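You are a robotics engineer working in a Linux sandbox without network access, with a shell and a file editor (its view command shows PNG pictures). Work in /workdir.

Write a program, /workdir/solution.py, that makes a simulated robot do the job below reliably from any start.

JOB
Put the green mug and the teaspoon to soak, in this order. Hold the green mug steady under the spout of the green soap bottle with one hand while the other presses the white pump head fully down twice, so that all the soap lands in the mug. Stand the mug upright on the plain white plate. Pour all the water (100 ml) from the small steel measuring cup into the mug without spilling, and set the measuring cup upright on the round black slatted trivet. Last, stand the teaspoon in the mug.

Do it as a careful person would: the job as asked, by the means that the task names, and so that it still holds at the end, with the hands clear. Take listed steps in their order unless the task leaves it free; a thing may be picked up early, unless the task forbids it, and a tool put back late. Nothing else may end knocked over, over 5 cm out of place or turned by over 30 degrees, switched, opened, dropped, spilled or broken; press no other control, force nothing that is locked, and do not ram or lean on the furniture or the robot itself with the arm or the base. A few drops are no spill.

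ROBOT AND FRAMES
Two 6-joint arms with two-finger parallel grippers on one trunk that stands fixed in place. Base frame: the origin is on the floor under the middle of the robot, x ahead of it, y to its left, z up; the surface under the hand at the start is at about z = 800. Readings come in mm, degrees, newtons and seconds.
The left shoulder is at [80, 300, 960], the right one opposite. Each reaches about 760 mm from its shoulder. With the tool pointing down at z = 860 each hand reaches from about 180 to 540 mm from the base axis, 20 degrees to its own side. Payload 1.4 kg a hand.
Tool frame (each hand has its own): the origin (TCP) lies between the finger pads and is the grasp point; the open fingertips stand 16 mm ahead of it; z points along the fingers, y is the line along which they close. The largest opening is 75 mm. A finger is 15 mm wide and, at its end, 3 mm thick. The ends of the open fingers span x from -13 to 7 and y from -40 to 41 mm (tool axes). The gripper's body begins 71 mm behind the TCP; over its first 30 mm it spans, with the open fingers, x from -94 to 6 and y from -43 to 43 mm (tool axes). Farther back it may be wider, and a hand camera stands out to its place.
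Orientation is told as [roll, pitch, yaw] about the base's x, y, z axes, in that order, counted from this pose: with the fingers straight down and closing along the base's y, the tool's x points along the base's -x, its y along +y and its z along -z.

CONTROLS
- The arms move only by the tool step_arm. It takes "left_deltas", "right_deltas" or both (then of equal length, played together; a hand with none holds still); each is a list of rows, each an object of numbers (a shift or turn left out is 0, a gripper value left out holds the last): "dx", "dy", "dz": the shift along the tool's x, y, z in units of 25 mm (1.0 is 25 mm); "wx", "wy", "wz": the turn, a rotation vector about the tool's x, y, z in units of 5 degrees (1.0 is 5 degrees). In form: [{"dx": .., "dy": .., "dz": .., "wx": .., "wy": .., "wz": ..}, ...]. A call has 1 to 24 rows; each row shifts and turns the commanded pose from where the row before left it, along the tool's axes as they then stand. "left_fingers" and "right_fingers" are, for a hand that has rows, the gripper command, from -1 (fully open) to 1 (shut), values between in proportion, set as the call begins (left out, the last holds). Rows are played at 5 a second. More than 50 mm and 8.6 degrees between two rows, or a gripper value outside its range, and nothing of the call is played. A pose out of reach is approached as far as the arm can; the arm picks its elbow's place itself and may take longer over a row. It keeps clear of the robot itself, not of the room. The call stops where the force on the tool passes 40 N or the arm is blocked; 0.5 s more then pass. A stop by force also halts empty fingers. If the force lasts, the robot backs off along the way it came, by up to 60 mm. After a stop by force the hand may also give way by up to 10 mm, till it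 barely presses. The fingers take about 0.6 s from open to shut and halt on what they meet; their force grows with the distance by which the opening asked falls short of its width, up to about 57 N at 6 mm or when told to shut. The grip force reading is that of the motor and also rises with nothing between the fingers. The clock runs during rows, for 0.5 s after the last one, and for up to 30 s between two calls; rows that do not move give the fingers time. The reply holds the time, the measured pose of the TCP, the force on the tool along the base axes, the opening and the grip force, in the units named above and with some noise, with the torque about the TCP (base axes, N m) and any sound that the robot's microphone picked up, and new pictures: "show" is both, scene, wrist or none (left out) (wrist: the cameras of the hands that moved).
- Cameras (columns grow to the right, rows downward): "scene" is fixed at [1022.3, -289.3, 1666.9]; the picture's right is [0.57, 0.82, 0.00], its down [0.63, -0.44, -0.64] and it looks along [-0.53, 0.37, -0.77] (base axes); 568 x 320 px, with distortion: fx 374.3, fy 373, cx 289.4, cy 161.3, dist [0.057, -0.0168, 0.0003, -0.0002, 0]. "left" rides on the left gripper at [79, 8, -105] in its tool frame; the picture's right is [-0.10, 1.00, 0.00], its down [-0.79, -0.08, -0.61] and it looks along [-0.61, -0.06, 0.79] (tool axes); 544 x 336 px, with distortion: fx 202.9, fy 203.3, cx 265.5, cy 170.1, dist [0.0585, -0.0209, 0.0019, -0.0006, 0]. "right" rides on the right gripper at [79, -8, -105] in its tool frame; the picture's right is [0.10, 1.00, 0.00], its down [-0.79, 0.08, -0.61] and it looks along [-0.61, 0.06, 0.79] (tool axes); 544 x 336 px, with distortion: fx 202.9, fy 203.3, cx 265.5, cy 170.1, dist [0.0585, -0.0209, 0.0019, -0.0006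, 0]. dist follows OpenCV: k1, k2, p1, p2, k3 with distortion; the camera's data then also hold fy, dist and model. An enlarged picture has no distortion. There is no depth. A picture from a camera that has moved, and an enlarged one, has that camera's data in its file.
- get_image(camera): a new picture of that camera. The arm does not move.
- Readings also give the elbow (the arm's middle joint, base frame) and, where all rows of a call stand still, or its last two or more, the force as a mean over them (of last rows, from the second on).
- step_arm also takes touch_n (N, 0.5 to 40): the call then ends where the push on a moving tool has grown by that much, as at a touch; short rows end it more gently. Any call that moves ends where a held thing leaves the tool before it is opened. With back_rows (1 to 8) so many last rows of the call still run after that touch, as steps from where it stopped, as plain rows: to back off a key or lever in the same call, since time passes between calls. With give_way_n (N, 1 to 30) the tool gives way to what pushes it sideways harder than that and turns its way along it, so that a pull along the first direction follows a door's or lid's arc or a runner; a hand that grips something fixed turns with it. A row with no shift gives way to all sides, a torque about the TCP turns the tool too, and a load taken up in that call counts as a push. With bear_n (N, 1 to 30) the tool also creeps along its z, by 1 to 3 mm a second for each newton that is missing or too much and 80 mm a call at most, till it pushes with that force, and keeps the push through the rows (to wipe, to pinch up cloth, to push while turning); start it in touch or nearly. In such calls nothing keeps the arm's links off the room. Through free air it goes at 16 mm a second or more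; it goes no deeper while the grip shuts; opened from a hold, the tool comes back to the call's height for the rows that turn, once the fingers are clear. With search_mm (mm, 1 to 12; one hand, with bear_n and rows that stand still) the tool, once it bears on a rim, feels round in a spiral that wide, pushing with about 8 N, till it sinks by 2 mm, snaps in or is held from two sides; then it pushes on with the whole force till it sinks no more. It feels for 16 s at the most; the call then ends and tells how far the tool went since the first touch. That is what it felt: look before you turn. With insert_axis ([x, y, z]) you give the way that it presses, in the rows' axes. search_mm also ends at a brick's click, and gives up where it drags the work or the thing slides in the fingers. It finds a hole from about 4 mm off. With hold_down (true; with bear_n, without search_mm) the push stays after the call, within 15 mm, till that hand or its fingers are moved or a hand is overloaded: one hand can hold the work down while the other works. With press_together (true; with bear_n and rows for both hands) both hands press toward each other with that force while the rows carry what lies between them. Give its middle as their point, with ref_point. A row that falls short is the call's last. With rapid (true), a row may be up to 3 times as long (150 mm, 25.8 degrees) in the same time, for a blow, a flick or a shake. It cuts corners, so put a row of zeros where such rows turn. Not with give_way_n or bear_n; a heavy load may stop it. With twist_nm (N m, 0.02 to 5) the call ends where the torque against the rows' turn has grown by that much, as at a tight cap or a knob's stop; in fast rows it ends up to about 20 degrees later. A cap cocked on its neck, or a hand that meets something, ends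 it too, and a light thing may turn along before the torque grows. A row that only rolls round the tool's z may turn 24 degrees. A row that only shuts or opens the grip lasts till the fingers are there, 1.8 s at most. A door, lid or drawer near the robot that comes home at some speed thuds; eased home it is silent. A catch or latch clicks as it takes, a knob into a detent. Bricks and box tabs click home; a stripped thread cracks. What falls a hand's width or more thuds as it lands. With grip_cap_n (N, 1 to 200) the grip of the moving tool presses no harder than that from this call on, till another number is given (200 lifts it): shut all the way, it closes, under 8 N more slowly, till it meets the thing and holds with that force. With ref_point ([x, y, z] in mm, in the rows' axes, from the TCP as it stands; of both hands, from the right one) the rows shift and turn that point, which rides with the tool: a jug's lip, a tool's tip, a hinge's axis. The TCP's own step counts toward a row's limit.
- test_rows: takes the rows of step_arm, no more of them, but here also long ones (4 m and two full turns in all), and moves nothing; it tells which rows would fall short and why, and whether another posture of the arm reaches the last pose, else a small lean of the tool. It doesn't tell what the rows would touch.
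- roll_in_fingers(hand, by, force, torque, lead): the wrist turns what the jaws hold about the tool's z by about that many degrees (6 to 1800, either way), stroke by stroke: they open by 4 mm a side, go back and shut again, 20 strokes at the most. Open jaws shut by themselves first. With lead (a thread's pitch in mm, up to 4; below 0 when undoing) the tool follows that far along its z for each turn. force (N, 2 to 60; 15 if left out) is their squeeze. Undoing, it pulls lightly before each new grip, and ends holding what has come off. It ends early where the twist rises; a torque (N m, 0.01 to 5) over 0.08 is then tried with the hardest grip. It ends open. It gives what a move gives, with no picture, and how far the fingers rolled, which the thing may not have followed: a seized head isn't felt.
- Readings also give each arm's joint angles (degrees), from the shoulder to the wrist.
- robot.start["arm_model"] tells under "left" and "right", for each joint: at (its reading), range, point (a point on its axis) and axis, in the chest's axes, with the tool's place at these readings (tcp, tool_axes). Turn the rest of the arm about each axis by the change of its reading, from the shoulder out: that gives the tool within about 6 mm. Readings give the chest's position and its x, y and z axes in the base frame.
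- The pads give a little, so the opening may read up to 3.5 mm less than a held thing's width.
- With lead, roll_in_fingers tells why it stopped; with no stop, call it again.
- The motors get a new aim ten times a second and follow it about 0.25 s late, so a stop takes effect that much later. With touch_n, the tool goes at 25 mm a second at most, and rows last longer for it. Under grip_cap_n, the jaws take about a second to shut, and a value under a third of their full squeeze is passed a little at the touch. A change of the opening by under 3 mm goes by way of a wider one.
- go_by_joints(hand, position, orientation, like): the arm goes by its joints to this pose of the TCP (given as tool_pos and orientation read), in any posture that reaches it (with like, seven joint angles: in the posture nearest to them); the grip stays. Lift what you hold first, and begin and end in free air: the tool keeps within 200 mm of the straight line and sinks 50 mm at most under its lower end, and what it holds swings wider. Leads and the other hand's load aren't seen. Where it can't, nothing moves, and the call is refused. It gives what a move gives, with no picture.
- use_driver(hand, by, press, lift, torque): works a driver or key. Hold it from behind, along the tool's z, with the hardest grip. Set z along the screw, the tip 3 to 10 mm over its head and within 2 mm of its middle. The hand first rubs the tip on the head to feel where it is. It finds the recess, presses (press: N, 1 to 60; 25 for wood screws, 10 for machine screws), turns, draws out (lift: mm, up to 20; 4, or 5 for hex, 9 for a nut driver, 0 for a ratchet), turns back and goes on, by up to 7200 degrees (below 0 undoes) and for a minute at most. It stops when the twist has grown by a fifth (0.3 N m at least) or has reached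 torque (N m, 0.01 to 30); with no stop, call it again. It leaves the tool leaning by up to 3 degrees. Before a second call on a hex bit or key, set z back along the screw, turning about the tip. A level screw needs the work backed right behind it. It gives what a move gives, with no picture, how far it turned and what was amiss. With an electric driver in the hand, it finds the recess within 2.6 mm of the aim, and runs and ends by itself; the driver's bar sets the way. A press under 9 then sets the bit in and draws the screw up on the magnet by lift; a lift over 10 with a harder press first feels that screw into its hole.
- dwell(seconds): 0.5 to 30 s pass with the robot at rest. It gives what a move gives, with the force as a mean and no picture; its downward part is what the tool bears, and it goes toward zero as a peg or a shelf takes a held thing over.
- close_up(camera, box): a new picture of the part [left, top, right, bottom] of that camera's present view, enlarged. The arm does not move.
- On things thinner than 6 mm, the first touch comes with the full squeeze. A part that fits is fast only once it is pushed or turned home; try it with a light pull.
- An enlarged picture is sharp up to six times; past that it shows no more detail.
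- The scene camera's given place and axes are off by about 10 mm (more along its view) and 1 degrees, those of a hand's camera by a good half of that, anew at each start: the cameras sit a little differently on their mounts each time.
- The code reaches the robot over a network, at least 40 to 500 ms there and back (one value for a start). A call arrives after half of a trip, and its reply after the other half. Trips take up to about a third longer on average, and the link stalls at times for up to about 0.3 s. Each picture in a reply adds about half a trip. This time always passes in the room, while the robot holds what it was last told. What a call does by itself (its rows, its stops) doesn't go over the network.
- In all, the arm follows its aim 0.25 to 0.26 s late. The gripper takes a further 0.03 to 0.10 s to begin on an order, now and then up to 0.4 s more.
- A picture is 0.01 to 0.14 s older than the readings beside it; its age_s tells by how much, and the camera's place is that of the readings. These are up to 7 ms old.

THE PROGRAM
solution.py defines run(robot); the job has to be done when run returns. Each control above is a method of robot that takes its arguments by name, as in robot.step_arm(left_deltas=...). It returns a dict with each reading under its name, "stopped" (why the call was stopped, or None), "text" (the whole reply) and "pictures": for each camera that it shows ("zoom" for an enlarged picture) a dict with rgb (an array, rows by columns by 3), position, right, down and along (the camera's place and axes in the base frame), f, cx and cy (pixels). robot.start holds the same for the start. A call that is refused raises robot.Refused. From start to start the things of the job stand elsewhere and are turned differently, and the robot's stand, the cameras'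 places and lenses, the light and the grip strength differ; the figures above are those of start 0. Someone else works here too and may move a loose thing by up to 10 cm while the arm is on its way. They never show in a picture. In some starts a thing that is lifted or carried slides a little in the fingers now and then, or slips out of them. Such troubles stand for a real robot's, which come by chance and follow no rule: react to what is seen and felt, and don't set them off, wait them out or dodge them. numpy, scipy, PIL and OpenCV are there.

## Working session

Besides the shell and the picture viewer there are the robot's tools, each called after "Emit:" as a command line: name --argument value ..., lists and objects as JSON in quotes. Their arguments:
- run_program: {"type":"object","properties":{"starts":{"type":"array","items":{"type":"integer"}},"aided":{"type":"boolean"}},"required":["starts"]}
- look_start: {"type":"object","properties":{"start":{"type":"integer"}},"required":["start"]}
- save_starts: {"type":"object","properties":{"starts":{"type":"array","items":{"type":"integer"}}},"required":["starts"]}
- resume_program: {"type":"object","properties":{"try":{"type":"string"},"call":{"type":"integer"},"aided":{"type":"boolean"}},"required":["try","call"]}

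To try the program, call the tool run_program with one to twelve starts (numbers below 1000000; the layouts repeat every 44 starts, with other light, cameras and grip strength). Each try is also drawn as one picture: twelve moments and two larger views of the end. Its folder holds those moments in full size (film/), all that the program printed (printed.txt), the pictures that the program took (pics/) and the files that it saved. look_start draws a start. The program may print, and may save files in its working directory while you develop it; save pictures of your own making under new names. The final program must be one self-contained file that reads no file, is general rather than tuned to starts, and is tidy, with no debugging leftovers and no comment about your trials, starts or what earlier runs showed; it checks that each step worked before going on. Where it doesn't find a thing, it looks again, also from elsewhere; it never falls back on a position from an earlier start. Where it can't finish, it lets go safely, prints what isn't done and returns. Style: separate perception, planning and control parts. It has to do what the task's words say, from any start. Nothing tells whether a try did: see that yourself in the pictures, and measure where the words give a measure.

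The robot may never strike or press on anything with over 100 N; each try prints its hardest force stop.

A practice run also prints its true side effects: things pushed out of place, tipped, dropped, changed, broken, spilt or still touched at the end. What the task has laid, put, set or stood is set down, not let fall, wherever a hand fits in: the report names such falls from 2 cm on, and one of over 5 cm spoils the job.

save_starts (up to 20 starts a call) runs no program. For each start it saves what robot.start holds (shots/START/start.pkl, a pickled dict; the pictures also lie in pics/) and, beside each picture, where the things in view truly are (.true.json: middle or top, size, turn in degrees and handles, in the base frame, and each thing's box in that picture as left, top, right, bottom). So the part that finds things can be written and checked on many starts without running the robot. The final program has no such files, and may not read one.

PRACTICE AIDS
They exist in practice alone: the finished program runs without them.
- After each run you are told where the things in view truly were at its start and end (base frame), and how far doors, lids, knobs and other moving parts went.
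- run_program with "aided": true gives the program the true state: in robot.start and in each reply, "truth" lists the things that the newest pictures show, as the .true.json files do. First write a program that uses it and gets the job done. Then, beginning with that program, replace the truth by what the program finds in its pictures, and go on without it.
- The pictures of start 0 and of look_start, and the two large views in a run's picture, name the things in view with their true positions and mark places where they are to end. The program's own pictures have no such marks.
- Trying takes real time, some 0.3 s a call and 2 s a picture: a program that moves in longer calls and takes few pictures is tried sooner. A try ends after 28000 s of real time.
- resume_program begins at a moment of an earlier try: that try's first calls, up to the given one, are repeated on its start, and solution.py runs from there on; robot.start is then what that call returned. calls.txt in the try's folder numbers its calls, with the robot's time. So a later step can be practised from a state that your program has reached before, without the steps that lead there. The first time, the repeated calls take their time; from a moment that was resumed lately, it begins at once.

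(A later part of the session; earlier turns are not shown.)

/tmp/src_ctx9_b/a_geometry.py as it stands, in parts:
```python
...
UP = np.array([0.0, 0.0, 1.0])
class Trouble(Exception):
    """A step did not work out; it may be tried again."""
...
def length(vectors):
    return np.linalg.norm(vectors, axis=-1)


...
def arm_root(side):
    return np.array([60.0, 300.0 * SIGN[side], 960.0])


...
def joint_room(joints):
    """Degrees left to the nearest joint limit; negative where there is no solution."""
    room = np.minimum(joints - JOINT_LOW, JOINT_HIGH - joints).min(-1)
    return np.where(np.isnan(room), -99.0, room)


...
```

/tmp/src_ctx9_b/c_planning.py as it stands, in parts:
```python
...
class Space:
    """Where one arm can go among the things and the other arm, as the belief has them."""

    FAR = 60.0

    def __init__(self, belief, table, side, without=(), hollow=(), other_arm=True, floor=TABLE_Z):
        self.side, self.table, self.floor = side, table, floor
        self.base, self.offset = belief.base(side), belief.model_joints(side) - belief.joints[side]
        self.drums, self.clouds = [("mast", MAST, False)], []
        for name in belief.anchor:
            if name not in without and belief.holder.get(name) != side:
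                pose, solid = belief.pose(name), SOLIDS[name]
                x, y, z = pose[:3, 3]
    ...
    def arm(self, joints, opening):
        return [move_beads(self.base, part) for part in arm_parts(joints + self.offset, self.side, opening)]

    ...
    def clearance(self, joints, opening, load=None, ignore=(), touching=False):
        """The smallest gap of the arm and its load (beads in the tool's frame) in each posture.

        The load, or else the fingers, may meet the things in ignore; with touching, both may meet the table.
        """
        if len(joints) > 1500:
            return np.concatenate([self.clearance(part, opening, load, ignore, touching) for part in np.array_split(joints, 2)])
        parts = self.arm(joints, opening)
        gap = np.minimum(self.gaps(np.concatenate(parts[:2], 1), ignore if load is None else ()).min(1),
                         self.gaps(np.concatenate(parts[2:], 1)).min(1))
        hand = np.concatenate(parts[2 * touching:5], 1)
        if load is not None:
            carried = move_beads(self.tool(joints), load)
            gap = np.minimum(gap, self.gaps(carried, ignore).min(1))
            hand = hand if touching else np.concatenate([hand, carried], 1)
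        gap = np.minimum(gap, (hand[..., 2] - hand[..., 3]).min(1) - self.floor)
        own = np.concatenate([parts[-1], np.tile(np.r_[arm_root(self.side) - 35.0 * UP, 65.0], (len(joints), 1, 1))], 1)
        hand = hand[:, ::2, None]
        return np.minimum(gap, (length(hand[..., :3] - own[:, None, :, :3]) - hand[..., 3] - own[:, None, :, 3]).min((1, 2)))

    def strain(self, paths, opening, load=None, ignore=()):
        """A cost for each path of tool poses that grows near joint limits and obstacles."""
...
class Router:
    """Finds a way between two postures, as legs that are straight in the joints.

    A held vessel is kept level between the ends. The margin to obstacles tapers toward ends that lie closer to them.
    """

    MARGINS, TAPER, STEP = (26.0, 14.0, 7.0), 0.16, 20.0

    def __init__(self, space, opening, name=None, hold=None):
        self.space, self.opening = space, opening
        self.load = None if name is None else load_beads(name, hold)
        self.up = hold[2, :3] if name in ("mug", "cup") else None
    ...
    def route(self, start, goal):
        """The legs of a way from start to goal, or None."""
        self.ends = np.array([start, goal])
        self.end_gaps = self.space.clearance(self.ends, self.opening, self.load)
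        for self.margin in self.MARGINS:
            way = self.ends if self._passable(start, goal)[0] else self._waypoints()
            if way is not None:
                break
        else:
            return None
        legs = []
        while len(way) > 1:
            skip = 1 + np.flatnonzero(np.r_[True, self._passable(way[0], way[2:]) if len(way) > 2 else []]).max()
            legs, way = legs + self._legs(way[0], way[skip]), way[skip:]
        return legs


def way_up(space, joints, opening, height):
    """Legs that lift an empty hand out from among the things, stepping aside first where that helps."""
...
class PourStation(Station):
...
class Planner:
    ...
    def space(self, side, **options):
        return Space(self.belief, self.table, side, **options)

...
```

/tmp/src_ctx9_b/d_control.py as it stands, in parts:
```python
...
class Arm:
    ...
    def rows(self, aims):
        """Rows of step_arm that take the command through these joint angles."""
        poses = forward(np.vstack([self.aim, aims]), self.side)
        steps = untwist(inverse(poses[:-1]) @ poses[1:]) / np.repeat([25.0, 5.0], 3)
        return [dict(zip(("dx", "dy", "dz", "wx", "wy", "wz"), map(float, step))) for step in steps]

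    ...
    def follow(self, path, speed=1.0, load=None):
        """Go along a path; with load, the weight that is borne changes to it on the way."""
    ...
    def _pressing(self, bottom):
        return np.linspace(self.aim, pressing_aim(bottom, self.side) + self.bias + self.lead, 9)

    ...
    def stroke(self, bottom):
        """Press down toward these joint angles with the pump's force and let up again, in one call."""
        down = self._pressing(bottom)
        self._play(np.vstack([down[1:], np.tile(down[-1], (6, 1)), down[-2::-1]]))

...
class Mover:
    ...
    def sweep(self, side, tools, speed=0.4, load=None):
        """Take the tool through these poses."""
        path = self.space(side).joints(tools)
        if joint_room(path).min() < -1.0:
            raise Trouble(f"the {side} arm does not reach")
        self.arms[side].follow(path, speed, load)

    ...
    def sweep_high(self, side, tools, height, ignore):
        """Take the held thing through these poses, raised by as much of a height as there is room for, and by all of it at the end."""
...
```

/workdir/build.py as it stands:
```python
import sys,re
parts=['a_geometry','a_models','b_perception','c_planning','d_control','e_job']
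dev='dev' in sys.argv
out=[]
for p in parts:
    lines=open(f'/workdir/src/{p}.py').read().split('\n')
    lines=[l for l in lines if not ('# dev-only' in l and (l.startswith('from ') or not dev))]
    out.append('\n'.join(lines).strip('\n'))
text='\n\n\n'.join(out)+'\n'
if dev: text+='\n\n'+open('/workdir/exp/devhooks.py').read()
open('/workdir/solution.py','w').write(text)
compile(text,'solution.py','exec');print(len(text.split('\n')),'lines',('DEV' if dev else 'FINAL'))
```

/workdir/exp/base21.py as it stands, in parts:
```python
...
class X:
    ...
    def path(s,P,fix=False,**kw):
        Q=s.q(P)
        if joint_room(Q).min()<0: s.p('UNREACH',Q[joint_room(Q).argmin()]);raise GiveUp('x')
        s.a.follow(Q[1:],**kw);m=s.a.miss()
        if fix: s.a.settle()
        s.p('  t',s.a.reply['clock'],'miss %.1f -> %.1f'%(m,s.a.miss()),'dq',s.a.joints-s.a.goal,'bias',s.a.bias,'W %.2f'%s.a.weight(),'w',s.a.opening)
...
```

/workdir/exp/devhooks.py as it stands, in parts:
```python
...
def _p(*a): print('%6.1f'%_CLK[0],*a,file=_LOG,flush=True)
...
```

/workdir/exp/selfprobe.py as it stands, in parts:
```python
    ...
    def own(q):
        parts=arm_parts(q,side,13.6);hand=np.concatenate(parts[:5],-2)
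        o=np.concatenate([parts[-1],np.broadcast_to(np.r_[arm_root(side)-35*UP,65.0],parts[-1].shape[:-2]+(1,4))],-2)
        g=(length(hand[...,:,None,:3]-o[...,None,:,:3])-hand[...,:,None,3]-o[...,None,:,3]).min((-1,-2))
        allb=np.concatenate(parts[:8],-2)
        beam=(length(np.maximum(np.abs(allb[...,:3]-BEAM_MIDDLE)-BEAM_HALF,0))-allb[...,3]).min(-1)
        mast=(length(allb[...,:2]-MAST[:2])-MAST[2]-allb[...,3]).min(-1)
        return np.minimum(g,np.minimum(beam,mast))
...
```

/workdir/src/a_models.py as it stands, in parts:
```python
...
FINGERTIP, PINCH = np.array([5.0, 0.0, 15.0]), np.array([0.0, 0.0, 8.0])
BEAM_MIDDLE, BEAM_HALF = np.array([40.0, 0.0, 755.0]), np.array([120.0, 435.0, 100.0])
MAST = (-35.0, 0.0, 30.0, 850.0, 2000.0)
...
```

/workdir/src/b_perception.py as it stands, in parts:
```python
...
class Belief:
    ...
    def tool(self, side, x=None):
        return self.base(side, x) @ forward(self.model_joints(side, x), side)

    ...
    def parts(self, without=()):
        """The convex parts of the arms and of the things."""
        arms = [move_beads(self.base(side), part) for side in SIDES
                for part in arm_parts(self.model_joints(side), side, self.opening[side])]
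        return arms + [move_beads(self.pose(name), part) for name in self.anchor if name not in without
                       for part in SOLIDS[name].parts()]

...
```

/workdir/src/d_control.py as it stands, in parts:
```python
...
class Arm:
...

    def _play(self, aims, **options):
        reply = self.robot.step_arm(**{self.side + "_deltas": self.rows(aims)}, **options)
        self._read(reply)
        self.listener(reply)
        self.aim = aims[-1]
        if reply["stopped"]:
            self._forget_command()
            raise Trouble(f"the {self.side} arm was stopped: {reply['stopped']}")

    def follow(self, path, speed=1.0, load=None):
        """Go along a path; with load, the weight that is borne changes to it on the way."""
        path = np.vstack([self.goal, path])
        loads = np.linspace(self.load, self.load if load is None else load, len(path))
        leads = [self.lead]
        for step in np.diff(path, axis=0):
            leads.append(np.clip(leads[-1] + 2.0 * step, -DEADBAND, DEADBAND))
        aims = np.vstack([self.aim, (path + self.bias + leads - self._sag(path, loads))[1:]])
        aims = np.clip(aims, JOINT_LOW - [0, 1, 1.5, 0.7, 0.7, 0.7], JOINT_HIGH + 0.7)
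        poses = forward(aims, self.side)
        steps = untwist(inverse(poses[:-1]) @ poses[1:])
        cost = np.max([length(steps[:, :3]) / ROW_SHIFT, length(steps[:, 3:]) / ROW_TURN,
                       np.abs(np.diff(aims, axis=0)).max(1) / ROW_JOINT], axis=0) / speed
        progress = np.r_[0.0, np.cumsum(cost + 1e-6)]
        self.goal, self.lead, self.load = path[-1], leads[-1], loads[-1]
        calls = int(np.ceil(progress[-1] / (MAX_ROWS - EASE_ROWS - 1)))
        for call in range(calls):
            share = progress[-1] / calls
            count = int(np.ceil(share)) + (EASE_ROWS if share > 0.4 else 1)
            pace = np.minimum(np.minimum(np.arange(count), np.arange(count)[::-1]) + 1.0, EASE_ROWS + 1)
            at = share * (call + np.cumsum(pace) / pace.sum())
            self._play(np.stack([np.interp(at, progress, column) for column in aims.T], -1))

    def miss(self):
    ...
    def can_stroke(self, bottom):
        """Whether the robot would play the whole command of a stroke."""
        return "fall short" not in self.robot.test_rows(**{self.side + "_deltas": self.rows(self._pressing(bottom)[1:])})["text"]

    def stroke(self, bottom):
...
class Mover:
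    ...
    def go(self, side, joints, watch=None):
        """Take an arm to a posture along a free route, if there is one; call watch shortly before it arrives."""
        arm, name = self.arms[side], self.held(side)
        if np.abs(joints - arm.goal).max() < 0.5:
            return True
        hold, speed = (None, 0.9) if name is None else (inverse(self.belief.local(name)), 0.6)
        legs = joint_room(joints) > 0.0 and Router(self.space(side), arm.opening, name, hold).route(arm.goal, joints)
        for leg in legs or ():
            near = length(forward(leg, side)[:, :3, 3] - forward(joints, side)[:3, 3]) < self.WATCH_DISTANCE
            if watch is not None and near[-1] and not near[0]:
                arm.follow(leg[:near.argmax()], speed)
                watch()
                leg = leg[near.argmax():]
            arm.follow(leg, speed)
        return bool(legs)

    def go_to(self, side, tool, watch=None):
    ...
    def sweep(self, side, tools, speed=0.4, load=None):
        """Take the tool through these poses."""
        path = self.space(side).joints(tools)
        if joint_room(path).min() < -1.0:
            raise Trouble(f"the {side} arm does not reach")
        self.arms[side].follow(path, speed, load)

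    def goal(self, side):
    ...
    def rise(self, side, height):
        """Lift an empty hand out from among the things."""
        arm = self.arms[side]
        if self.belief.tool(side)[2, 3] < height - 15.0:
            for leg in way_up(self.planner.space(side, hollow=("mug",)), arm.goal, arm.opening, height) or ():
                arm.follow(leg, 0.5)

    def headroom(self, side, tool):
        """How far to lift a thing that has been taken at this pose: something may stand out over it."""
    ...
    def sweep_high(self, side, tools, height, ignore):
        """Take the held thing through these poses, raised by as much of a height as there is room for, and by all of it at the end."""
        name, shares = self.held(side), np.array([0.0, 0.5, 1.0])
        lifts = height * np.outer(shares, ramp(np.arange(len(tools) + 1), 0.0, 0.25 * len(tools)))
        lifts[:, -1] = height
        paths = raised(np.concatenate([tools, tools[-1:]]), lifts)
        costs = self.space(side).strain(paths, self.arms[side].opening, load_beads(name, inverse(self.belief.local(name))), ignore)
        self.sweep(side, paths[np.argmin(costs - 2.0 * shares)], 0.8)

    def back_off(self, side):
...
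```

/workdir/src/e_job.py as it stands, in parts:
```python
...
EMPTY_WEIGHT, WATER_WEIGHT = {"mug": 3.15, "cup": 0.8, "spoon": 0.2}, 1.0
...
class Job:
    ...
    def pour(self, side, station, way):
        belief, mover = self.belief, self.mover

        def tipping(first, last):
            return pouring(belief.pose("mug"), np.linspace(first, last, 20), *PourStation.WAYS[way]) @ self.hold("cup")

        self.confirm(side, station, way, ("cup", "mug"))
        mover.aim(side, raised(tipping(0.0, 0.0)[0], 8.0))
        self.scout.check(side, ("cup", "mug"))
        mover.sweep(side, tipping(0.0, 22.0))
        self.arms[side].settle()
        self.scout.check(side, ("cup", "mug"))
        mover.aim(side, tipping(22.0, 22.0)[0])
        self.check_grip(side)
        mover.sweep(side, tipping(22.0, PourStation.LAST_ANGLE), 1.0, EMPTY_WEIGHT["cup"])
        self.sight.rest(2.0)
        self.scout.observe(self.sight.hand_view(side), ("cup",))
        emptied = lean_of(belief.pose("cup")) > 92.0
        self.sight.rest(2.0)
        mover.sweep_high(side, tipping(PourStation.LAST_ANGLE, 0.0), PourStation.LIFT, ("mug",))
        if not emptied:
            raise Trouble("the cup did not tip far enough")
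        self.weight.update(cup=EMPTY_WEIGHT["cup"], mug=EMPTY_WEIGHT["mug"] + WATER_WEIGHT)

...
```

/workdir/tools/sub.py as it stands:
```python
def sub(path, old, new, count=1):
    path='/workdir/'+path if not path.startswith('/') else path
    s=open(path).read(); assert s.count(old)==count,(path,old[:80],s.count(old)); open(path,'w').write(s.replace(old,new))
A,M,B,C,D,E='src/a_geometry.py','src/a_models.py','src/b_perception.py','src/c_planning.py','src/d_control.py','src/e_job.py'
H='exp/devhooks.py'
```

View /workdir/view/a.png

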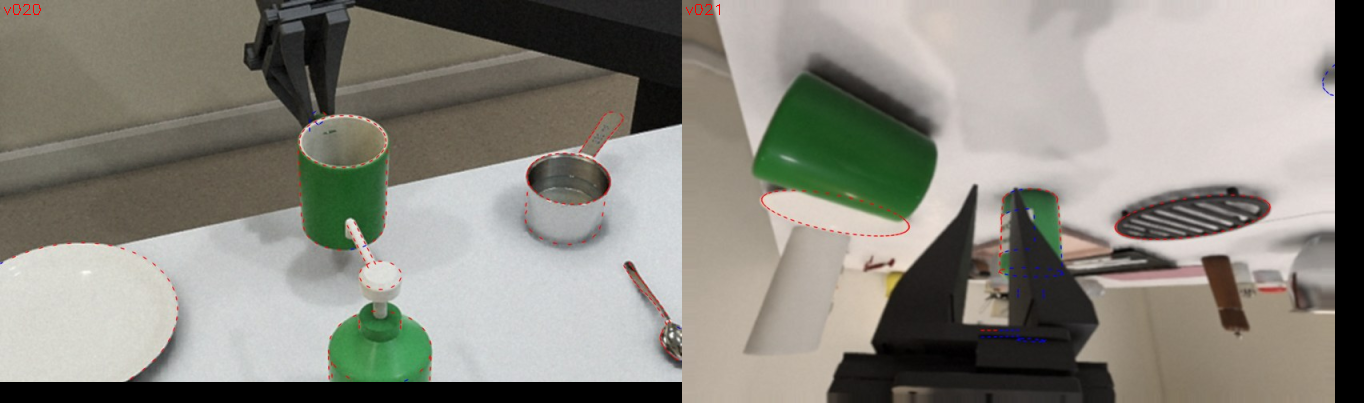

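```bash
cd /workdir; PYTHONPATH=tools:$PYTHONPATH python3 - <<'E'
from sub import *
# own body: all of the camera's beads, and the robot's own margin
sub(C,'''        own = np.concatenate([parts[-1], np.tile(np.r_[arm_root(self.side) - 35.0 * UP, 65.0], (len(joints), 1, 1))], 1)
        hand = hand[:, ::2, None]
        return np.minimum(gap, (length(hand[..., :3] - own[:, None, :, :3]) - hand[..., 3] - own[:, None, :, 3]).min((1, 2)))
''','''        own = np.concatenate([parts[-1], np.tile(np.r_[arm_root(self.side) - 35.0 * UP, 65.0], (len(joints), 1, 1))], 1)
        hand = np.concatenate([hand[:, ::2], parts[4]], 1)[:, :, None]
        own_gap = (length(hand[..., :3] - own[:, None, :, :3]) - hand[..., 3] - own[:, None, :, 3]).min((1, 2))
        return np.minimum(gap, own_gap - self.OWN_MARGIN)
''')
sub(C,"    FAR = 60.0\n","    FAR, OWN_MARGIN = 60.0, 15.0\n")
sub(M,"np.array([120.0, 435.0, 100.0])","np.array([125.0, 440.0, 107.0])")
# a vessel that is tipped already need not be kept level
sub(C,'''        self.ends = np.array([start, goal])
''','''        self.ends = np.array([start, goal])
        if self.up is not None and self.space.tool(start)[2, :3] @ self.up < 0.7:
            self.up = None
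''')
sub(C,"    A held vessel is kept level between the ends. The margin","    A vessel that is held upright is kept level between the ends. The margin")
sub(D,'''        """Take the held thing through these poses, raised by as much of a height as there is room for, and by all of it at the end."""
''','''        """Take the held thing through these poses, raised by as much of a height as there is room for. Tells if there was a way."""
''')
sub(D,'''        self.sweep(side, paths[np.argmin(costs - 2.0 * shares)], 0.8)
''','''        if np.isfinite(costs).any():
            self.sweep(side, paths[np.argmin(costs - 2.0 * shares)], 0.8)
        return np.isfinite(costs).any()
''')
sub(E,'''        mover.sweep(side, tipping(0.0, 22.0))
''','''        to_the_brim = tipping(0.0, 22.0)
        mover.sweep(side, to_the_brim)
''')
sub(E,'''        mover.sweep(side, tipping(22.0, PourStation.LAST_ANGLE), 1.0, EMPTY_WEIGHT["cup"])
''','''        over = tipping(22.0, PourStation.LAST_ANGLE)
        mover.sweep(side, over, 1.0, EMPTY_WEIGHT["cup"])
''')
sub(E,'''        mover.sweep_high(side, tipping(PourStation.LAST_ANGLE, 0.0), PourStation.LIFT, ("mug",))
''','''        if not mover.sweep_high(side, tipping(PourStation.LAST_ANGLE, 0.0), PourStation.LIFT, ("mug",)):
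            mover.sweep(side, np.concatenate([to_the_brim, over])[::-1], 0.8)
''')
E
grep -n "TROUBLE\|step l\|check" runs/039_start122/log.txt | awk '/does not reach/{print NR}' | head -1; grep -B14 -m1 "does not reach" runs/039_start122/log.txt | sed -E 's/ +/ /g'| cut -c1-170; cat exp/plantest.py
```

```text
89
 385.7 step l 4 [ 427.3 -256.3 968.1] w 17.8 F [-0.7 3.1 0.1] 
 387.2 step l 4 [ 425.8 -257.9 969.3] w 17.8 F [-4.4 9.1 -3.9] 
 388.4 step l 2 [ 425.6 -257.5 970.2] w 17.8 F [ 2. -2.3 -1. ] 
 388.4 settled left miss 1.4 W 1.7
 389.7 view 63 left plate:0.35/0.5/4 mug:0.80/1.0/0 roll:0.43/1.0/0 cup:0.63/0.6/0 
 389.7 view 64 scene bottle:0.73/0.9/0 plate:0.62/0.7/0 mug:0.69/0.6/0 roll:0.66/0.5/0 cup:0.77/0.8/0 
 389.7 check left {'cup': True, 'mug': True} | cup err[-4 -2 0] y0 tilt 21/21 | mug err[-2 -3 0] y0 tilt 0/0
 393.0 step l 5 [ 424.7 -259.5 969.5] w 17.8 F [-5.3 10.1 -4.5] 
 394.1 step l 2 [ 424.7 -259.8 968.7] w 17.8 F [-0.1 0.7 -1.3] 
 395.3 step l 2 [ 424.2 -258.7 966. ] w 17.8 F [ 5.5 -10.3 -0.5] 
 396.4 step l 2 [ 424. -257.8 969.9] w 17.8 F [-0.5 2.1 -4.3] 
 396.4 settled left miss 1.5 W 2.2
 400.8 step l 18 [ 432.8 -263.8 956.8] w 17.6 F [-0.6 -0.2 1.9] 
 404.8 view 65 left cup:0.56/0.6/1 
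 408.1 TROUBLE the left arm does not reach
from ptest import *
from c_planning import *
import pickle
def world(n,off=0):
    st=pickle.load(open(f'/workdir/shots/{n}/start.pkl','rb'));B=Belief(st);T=TP(truth(n));tb=Table()
    for k in T: B.place(k,T[k],np.ones(6))
    loc=carry(inverse(T['bottle']@turn('z',180)),np.c_[tb.GRID.reshape(-1,2),np.full(tb.inside.size,800)]).reshape(tb.inside.shape+(3,))
    hull=(loc[...,0]>-330)&(loc[...,1]<400);cl=(loc[...,0]>85)&(loc[...,1]<-30)|(loc[...,1]<-640)&hull
    tb.inside=hull&tb.IN_REACH;tb._clutter=tb._distance(cl);tb._room=tb._distance(cl|~hull)
    for s in SIDES: B.state[B.block[s,'offset']][3]=off;B.state[B.block[s,'base']][0]=off*4
    return B,tb,T
PARK={s:backward(pointing([230,430*SIGN[s],1130],35*SIGN[s],45),s) for s in SIDES}
def sim(n,off=0,routes=True):
    B,tb,T=world(n,off);P=Planner(B,tb);out=[];t0=time.time()
    for s in SIDES:
        w=way_up(P.space(s),B.joints[s],20,1090);out.append('X' if w is None else str(len(w)));B.joints[s]=PARK[s].copy()
    def go(s,tool,op,name=None,hold=None):
        sp=P.space(s);q=sp.joints(tool)
        r=Router(sp,op,name,hold).route(B.joints[s],q) if routes else [0]
        if r is not None: B.joints[s]=q
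        return r
    steps={'mug':[lambda:SoapStation(P),lambda:seat_station(B,'mug','plate')],'cup':[lambda:PourStation(B),lambda:seat_station(B,'cup','trivet')],'spoon':[lambda:spoon_station(B)]}
    for name,mk in steps.items():
        out.append('| '+name);mk=list(mk);it=0
        while mk and it<12:
            it+=1;sts=[f() for f in mk]
            if name not in B.holder:
                o=P.picks(name,sts)
                if not o: out.append('NOPICK!!');break
                s,g,tool=o[0];r=go(s,raised(tool,HOVER),g.opening);w=untwist(inverse(B.pose(name))@tool@inverse(g.meant));out.append('%s%d%s(%.1f)/%s'%(s[0].upper(),GRASPS[name].index(g),'<%d,%d>'%(abs(w[3]),abs(w[5])) if name=='spoon' else '',P.totals[0],len(r) if r else '!!'))
                B.joints[s]=P.space(s).joints(raised(tool,HOVER));B.define(name,lambda x:np.tile(inverse(g.hold),(len(x),1,1)),np.ones(6),s);continue
            st,c=P.next_station(name,sts,s,g)
            if not np.isfinite(c.min()): out.append('NOWAY!!');B.forget(name);break
            i=c.argmin();r=go(s,st.paths[i,0]@st.holds(g)[0],g.widths[1],name,g.hold);out.append('%s(%.1f)/%s'%('do' if st is sts[0] else 'lay',c.min(),len(r) if r else '!!'))
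            B.joints[s]=P.space(s).joints(st.paths[i,0]@g.hold)
            if st is sts[0]: mk.pop(0)
            if st.lets_go:
                B.place(name,st.paths[i,-1],np.ones(6))
                if name!='spoon' and not go(s,P.space(s).tool(PARK[s]),20): out.append('park!!')
                B.joints[s]=PARK[s].copy()
    print(n,*out,'%.0fs'%(time.time()-t0),flush=True)
if __name__=='__main__':
    for n in map(int,sys.argv[2:]): sim(n,float(sys.argv[1]))
```

```bash
cd /workdir; PYTHONPATH=tools:$PYTHONPATH python3 - <<'E'
from sub import *
sub(D,'''    def _play(self, aims, **options):
''','''    def can_play(self, aims):
        """Whether the robot would take the command through all these joint angles."""
        return "fall short" not in self.robot.test_rows(**{self.side + "_deltas": self.rows(aims)})["text"]

    def _play(self, aims, **options):
''')
sub(D,'''        """Go along a path; with load, the weight that is borne changes to it on the way."""''',
'''        """Go along a path as far as the robot will, and tell if that is all. With load, the weight borne changes to it on the way."""''')
sub(D,'''        self.goal, self.lead, self.load = path[-1], leads[-1], loads[-1]
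        calls =''','''        calls =''')
sub(D,'''            self._play(np.stack([np.interp(at, progress, column) for column in aims.T], -1))
''','''            part = np.stack([np.interp(at, progress, column) for column in np.c_[aims, path, leads, loads].T], -1)
            if not self.can_play(part[:, :6]):
                return False
            self.goal, self.lead, self.load = part[-1, 6:12], part[-1, 12:18], part[-1, 18]
            self._play(part[:, :6])
        return True
''')
sub(D,'''        """Whether the robot would play the whole command of a stroke."""
        return "fall short" not in self.robot.test_rows(**{self.side + "_deltas": self.rows(self._pressing(bottom)[1:])})["text"]
''','''        return self.can_play(self._pressing(bottom)[1:])
''')
sub(D,'''                arm.follow(leg[:near.argmax()], speed)
                watch()
                leg = leg[near.argmax():]
            arm.follow(leg, speed)
        return bool(legs)
''','''                if not arm.follow(leg[:near.argmax()], speed):
                    return False
                watch()
                leg = leg[near.argmax():]
            if not arm.follow(leg, speed):
                return False
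        return bool(legs)
''')
sub(D,'''        if joint_room(path).min() < -1.0:
            raise Trouble(f"the {side} arm does not reach")
        self.arms[side].follow(path, speed, load)
''','''        if joint_room(path).min() < -1.0 or not self.arms[side].follow(path, speed, load):
            raise Trouble(f"the {side} arm does not reach")
''')
sub(D,'''            for leg in way_up(self.planner.space(side, hollow=("mug",)), arm.goal, arm.opening, height) or ():
                arm.follow(leg, 0.5)
''','''            for leg in way_up(self.planner.space(side, hollow=("mug",)), arm.goal, arm.opening, height) or ():
                if not arm.follow(leg, 0.5):
                    return
''')
sub(H,'''            return r
        return g''','''            if k=='test_rows' and 'short' in r['text']: _p('SHORT',r['text'][:200])
            return r
        return g''')
E
cd exp; export PYTHONPATH=../src:$PYTHONPATH; (timeout 560 python3 plantest.py 0 2 4 5 27 28 35 39 42 34 0 1 3 > /tmp/p1.txt 2>&1 &  timeout 560 python3 plantest.py 0 6 7 8 9 10 11 12 13 14 15 16 17 > /tmp/p2.txt 2>&1; wait); cat /tmp/p1.txt /tmp/p2.txt | cut -c1-220
```

```text
2 1 1 | mug R44(6.7)/1 lay(6.2)/1 R2(3.2)/1 do(3.2)/2 do(0.0)/2 | cup L3(7.8)/1 lay(7.8)/1 R4(4.8)/1 do(1.1)/2 lay(3.7)/2 L5(0.6)/1 do(0.3)/1 | spoon L2<0,0>(4.9)/1 lay(4.9)/1 R8<0,0>(1.9)/1 do(1.4)/2 10s
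4 1 1 | mug R2(4.1)/1 do(4.1)/1 do(0.0)/2 | cup R4(4.2)/1 do(0.9)/2 lay(3.3)/2 L4(0.3)/1 do(0.2)/2 | spoon L6<0,0>(4.7)/1 lay(4.7)/1 R8<0,0>(1.7)/1 do(1.4)/2 5s
5 1 2 | mug R67(9.6)/1 lay(8.9)/1 L2(5.9)/2 do(2.6)/2 lay(3.3)/2 R1(0.0)/2 do(0.0)/2 | cup R4(0.3)/1 do(0.0)/2 do(0.2)/3 | spoon R18<11,9>(5.6)/2 lay(4.5)/1 R8<0,0>(1.5)/1 do(1.2)/2 19s
27 1 1 | mug R2(4.1)/1 do(4.1)/1 do(0.0)/2 | cup R5(6.1)/1 do(0.7)/2 lay(5.1)/2 L5(2.1)/1 do(1.8)/1 | spoon L2<0,0>(5.0)/1 lay(5.0)/1 R8<0,0>(2.0)/1 do(1.7)/2 5s
28 1 1 | mug R2(3.2)/1 do(3.2)/2 do(0.0)/2 | cup L10(8.4)/1 lay(8.0)/1 R4(5.0)/1 do(0.8)/2 lay(4.1)/2 L4(1.1)/1 do(1.1)/2 | spoon L6<0,0>(5.2)/1 lay(4.9)/1 R8<0,0>(1.9)/1 do(1.4)/2 6s
35 1 1 | mug R2(20.6)/1 lay(20.6)/1 L3(17.6)/2 do(11.3)/3 lay(4.5)/3 R2(0.0)/2 do(0.0)/1 | cup R5(5.7)/1 do(1.0)/2 lay(4.4)/2 L5(1.3)/1 do(1.0)/1 | spoon L6<0,0>(5.2)/1 lay(5.2)/1 R8<0,0>(2.2)/1 do(1.9)/2 15s
39 1 1 | mug R0(2.7)/2 do(2.4)/3 do(0.0)/3 | cup L10(3.5)/1 lay(3.1)/1 R4(0.1)/2 do(0.1)/2 do(0.0)/2 | spoon R15<0,9>(2.4)/2 do(1.1)/2 11s
42 1 1 | mug R48(9.4)/1 lay(8.9)/2 R2(5.9)/2 do(5.9)/3 do(0.0)/2 | cup R5(4.5)/1 do(0.8)/2 lay(3.3)/2 L4(0.3)/1 do(0.2)/1 | spoon L2<0,0>(5.2)/1 lay(5.2)/1 R8<0,0>(2.2)/1 do(1.9)/2 13s
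34 1 1 | mug R21(3.5)/1 do(2.8)/2 do(0.0)/4 | cup L6(3.4)/1 do(1.0)/2 do(0.0)/3 | spoon L8<3,0>(3.3)/1 do(2.5)/2 15s
0 1 2 | mug L0(3.4)/1 do(2.8)/2 do(0.3)/2 | cup L4(4.2)/1 do(0.1)/2 do(4.0)/4 | spoon L16<24,0>(7.1)/1 lay(4.4)/1 L8<0,0>(1.4)/1 do(1.1)/2 15s
1 1 2 | mug R0(3.3)/2 do(3.0)/3 do(0.0)/2 | cup R2(5.3)/1 do(1.1)/2 do(2.8)/3 | spoon L6<0,0>(5.4)/1 lay(5.3)/1 R14<0,0>(2.3)/1 do(2.0)/2 20s
3 1 1 | mug L1(2.3)/2 do(2.3)/2 do(0.0)/2 | cup L4(1.5)/1 do(0.5)/2 do(0.1)/3 | spoon L8<5,9>(3.9)/1 do(1.1)/2 16s
6 1 1 | mug L1(2.5)/2 do(2.5)/2 do(0.0)/2 | cup L8(5.9)/1 lay(5.5)/1 L4(2.5)/1 do(0.0)/2 do(2.4)/3 | spoon L21<12,0>(6.1)/1 lay(4.4)/2 L8<0,0>(1.4)/1 do(1.1)/2 16s
7 1 2 | mug R61(4.0)/1 do(3.3)/2 do(0.0)/2 | cup L8(6.4)/1 lay(5.9)/1 L5(2.8)/1 do(0.5)/2 do(1.9)/4 | spoon L18<11,9>(5.8)/1 lay(4.4)/2 L8<0,0>(1.4)/1 do(1.1)/2 11s
8 1 1 | mug R0(3.6)/2 do(3.0)/2 do(0.0)/2 | cup R5(0.7)/1 do(0.1)/2 do(0.3)/3 | spoon L6<0,0>(4.8)/1 lay(4.6)/1 R8<0,0>(1.6)/1 do(1.3)/2 13s
9 1 1 | mug R0(3.3)/2 do(3.0)/2 do(0.0)/2 | cup R5(0.7)/2 do(0.0)/3 do(0.3)/2 | spoon R15<0,0>(2.0)/2 do(1.0)/2 12s
10 1 1 | mug L65(3.7)/2 do(3.0)/2 do(0.0)/2 | cup L9(4.4)/1 lay(4.0)/1 L4(0.9)/1 do(0.5)/2 do(0.2)/3 | spoon L0<8,9>(4.5)/1 do(2.1)/2 14s
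11 1 2 | mug R53(4.0)/1 do(3.3)/2 do(0.0)/2 | cup L10(4.0)/1 lay(3.6)/1 R4(0.6)/2 do(0.0)/2 do(0.6)/2 | spoon R9<3,0>(3.2)/2 do(2.3)/2 13s
12 1 1 | mug R29(3.5)/1 do(2.8)/2 do(0.0)/3 | cup L10(3.6)/1 lay(3.2)/1 R4(0.2)/2 do(0.1)/2 do(0.1)/3 | spoon R15<2,19>(4.3)/2 do(1.4)/2 20s
13 1 1 | mug R1(2.4)/1 do(2.4)/1 do(0.0)/5 | cup L1(3.5)/2 lay(3.3)/1 R4(0.3)/2 do(0.0)/2 do(0.0)/2 | spoon R15<2,9>(3.1)/2 do(1.0)/2 18s
14 1 1 | mug R1(2.4)/1 do(2.4)/2 do(0.0)/3 | cup R4(0.3)/2 do(0.2)/2 do(0.0)/3 | spoon L8<0,0>(4.3)/1 do(3.9)/3 17s
15 1 1 | mug L65(3.7)/1 do(3.0)/2 do(0.0)/2 | cup L4(0.6)/1 do(0.3)/2 do(0.0)/3 | spoon L18<12,0>(5.1)/1 lay(4.4)/2 L8<0,0>(1.4)/1 do(1.1)/2 19s
16 1 2 | mug R57(3.9)/1 do(3.2)/2 do(0.0)/2 | cup R4(4.2)/2 do(0.1)/2 do(4.0)/3 | spoon R21<23,9>(9.1)/2 lay(4.8)/1 R8<0,0>(1.8)/1 do(1.5)/2 19s
17 1 2 | mug R29(4.0)/1 do(3.3)/2 do(0.0)/2 | cup L4(0.8)/1 do(0.6)/2 do(0.2)/3 | spoon L18<24,0>(6.2)/1 lay(4.4)/2 L8<0,0>(1.4)/1 do(1.1)/2 18s
```

```bash
cd /workdir; python3 build.py dev; df -h /workdir | tail -1; du -sh runs
```

```text
2475 lines DEV
/dev/vda        252G  9.0G   73G  11% /
7.1G	runs
```

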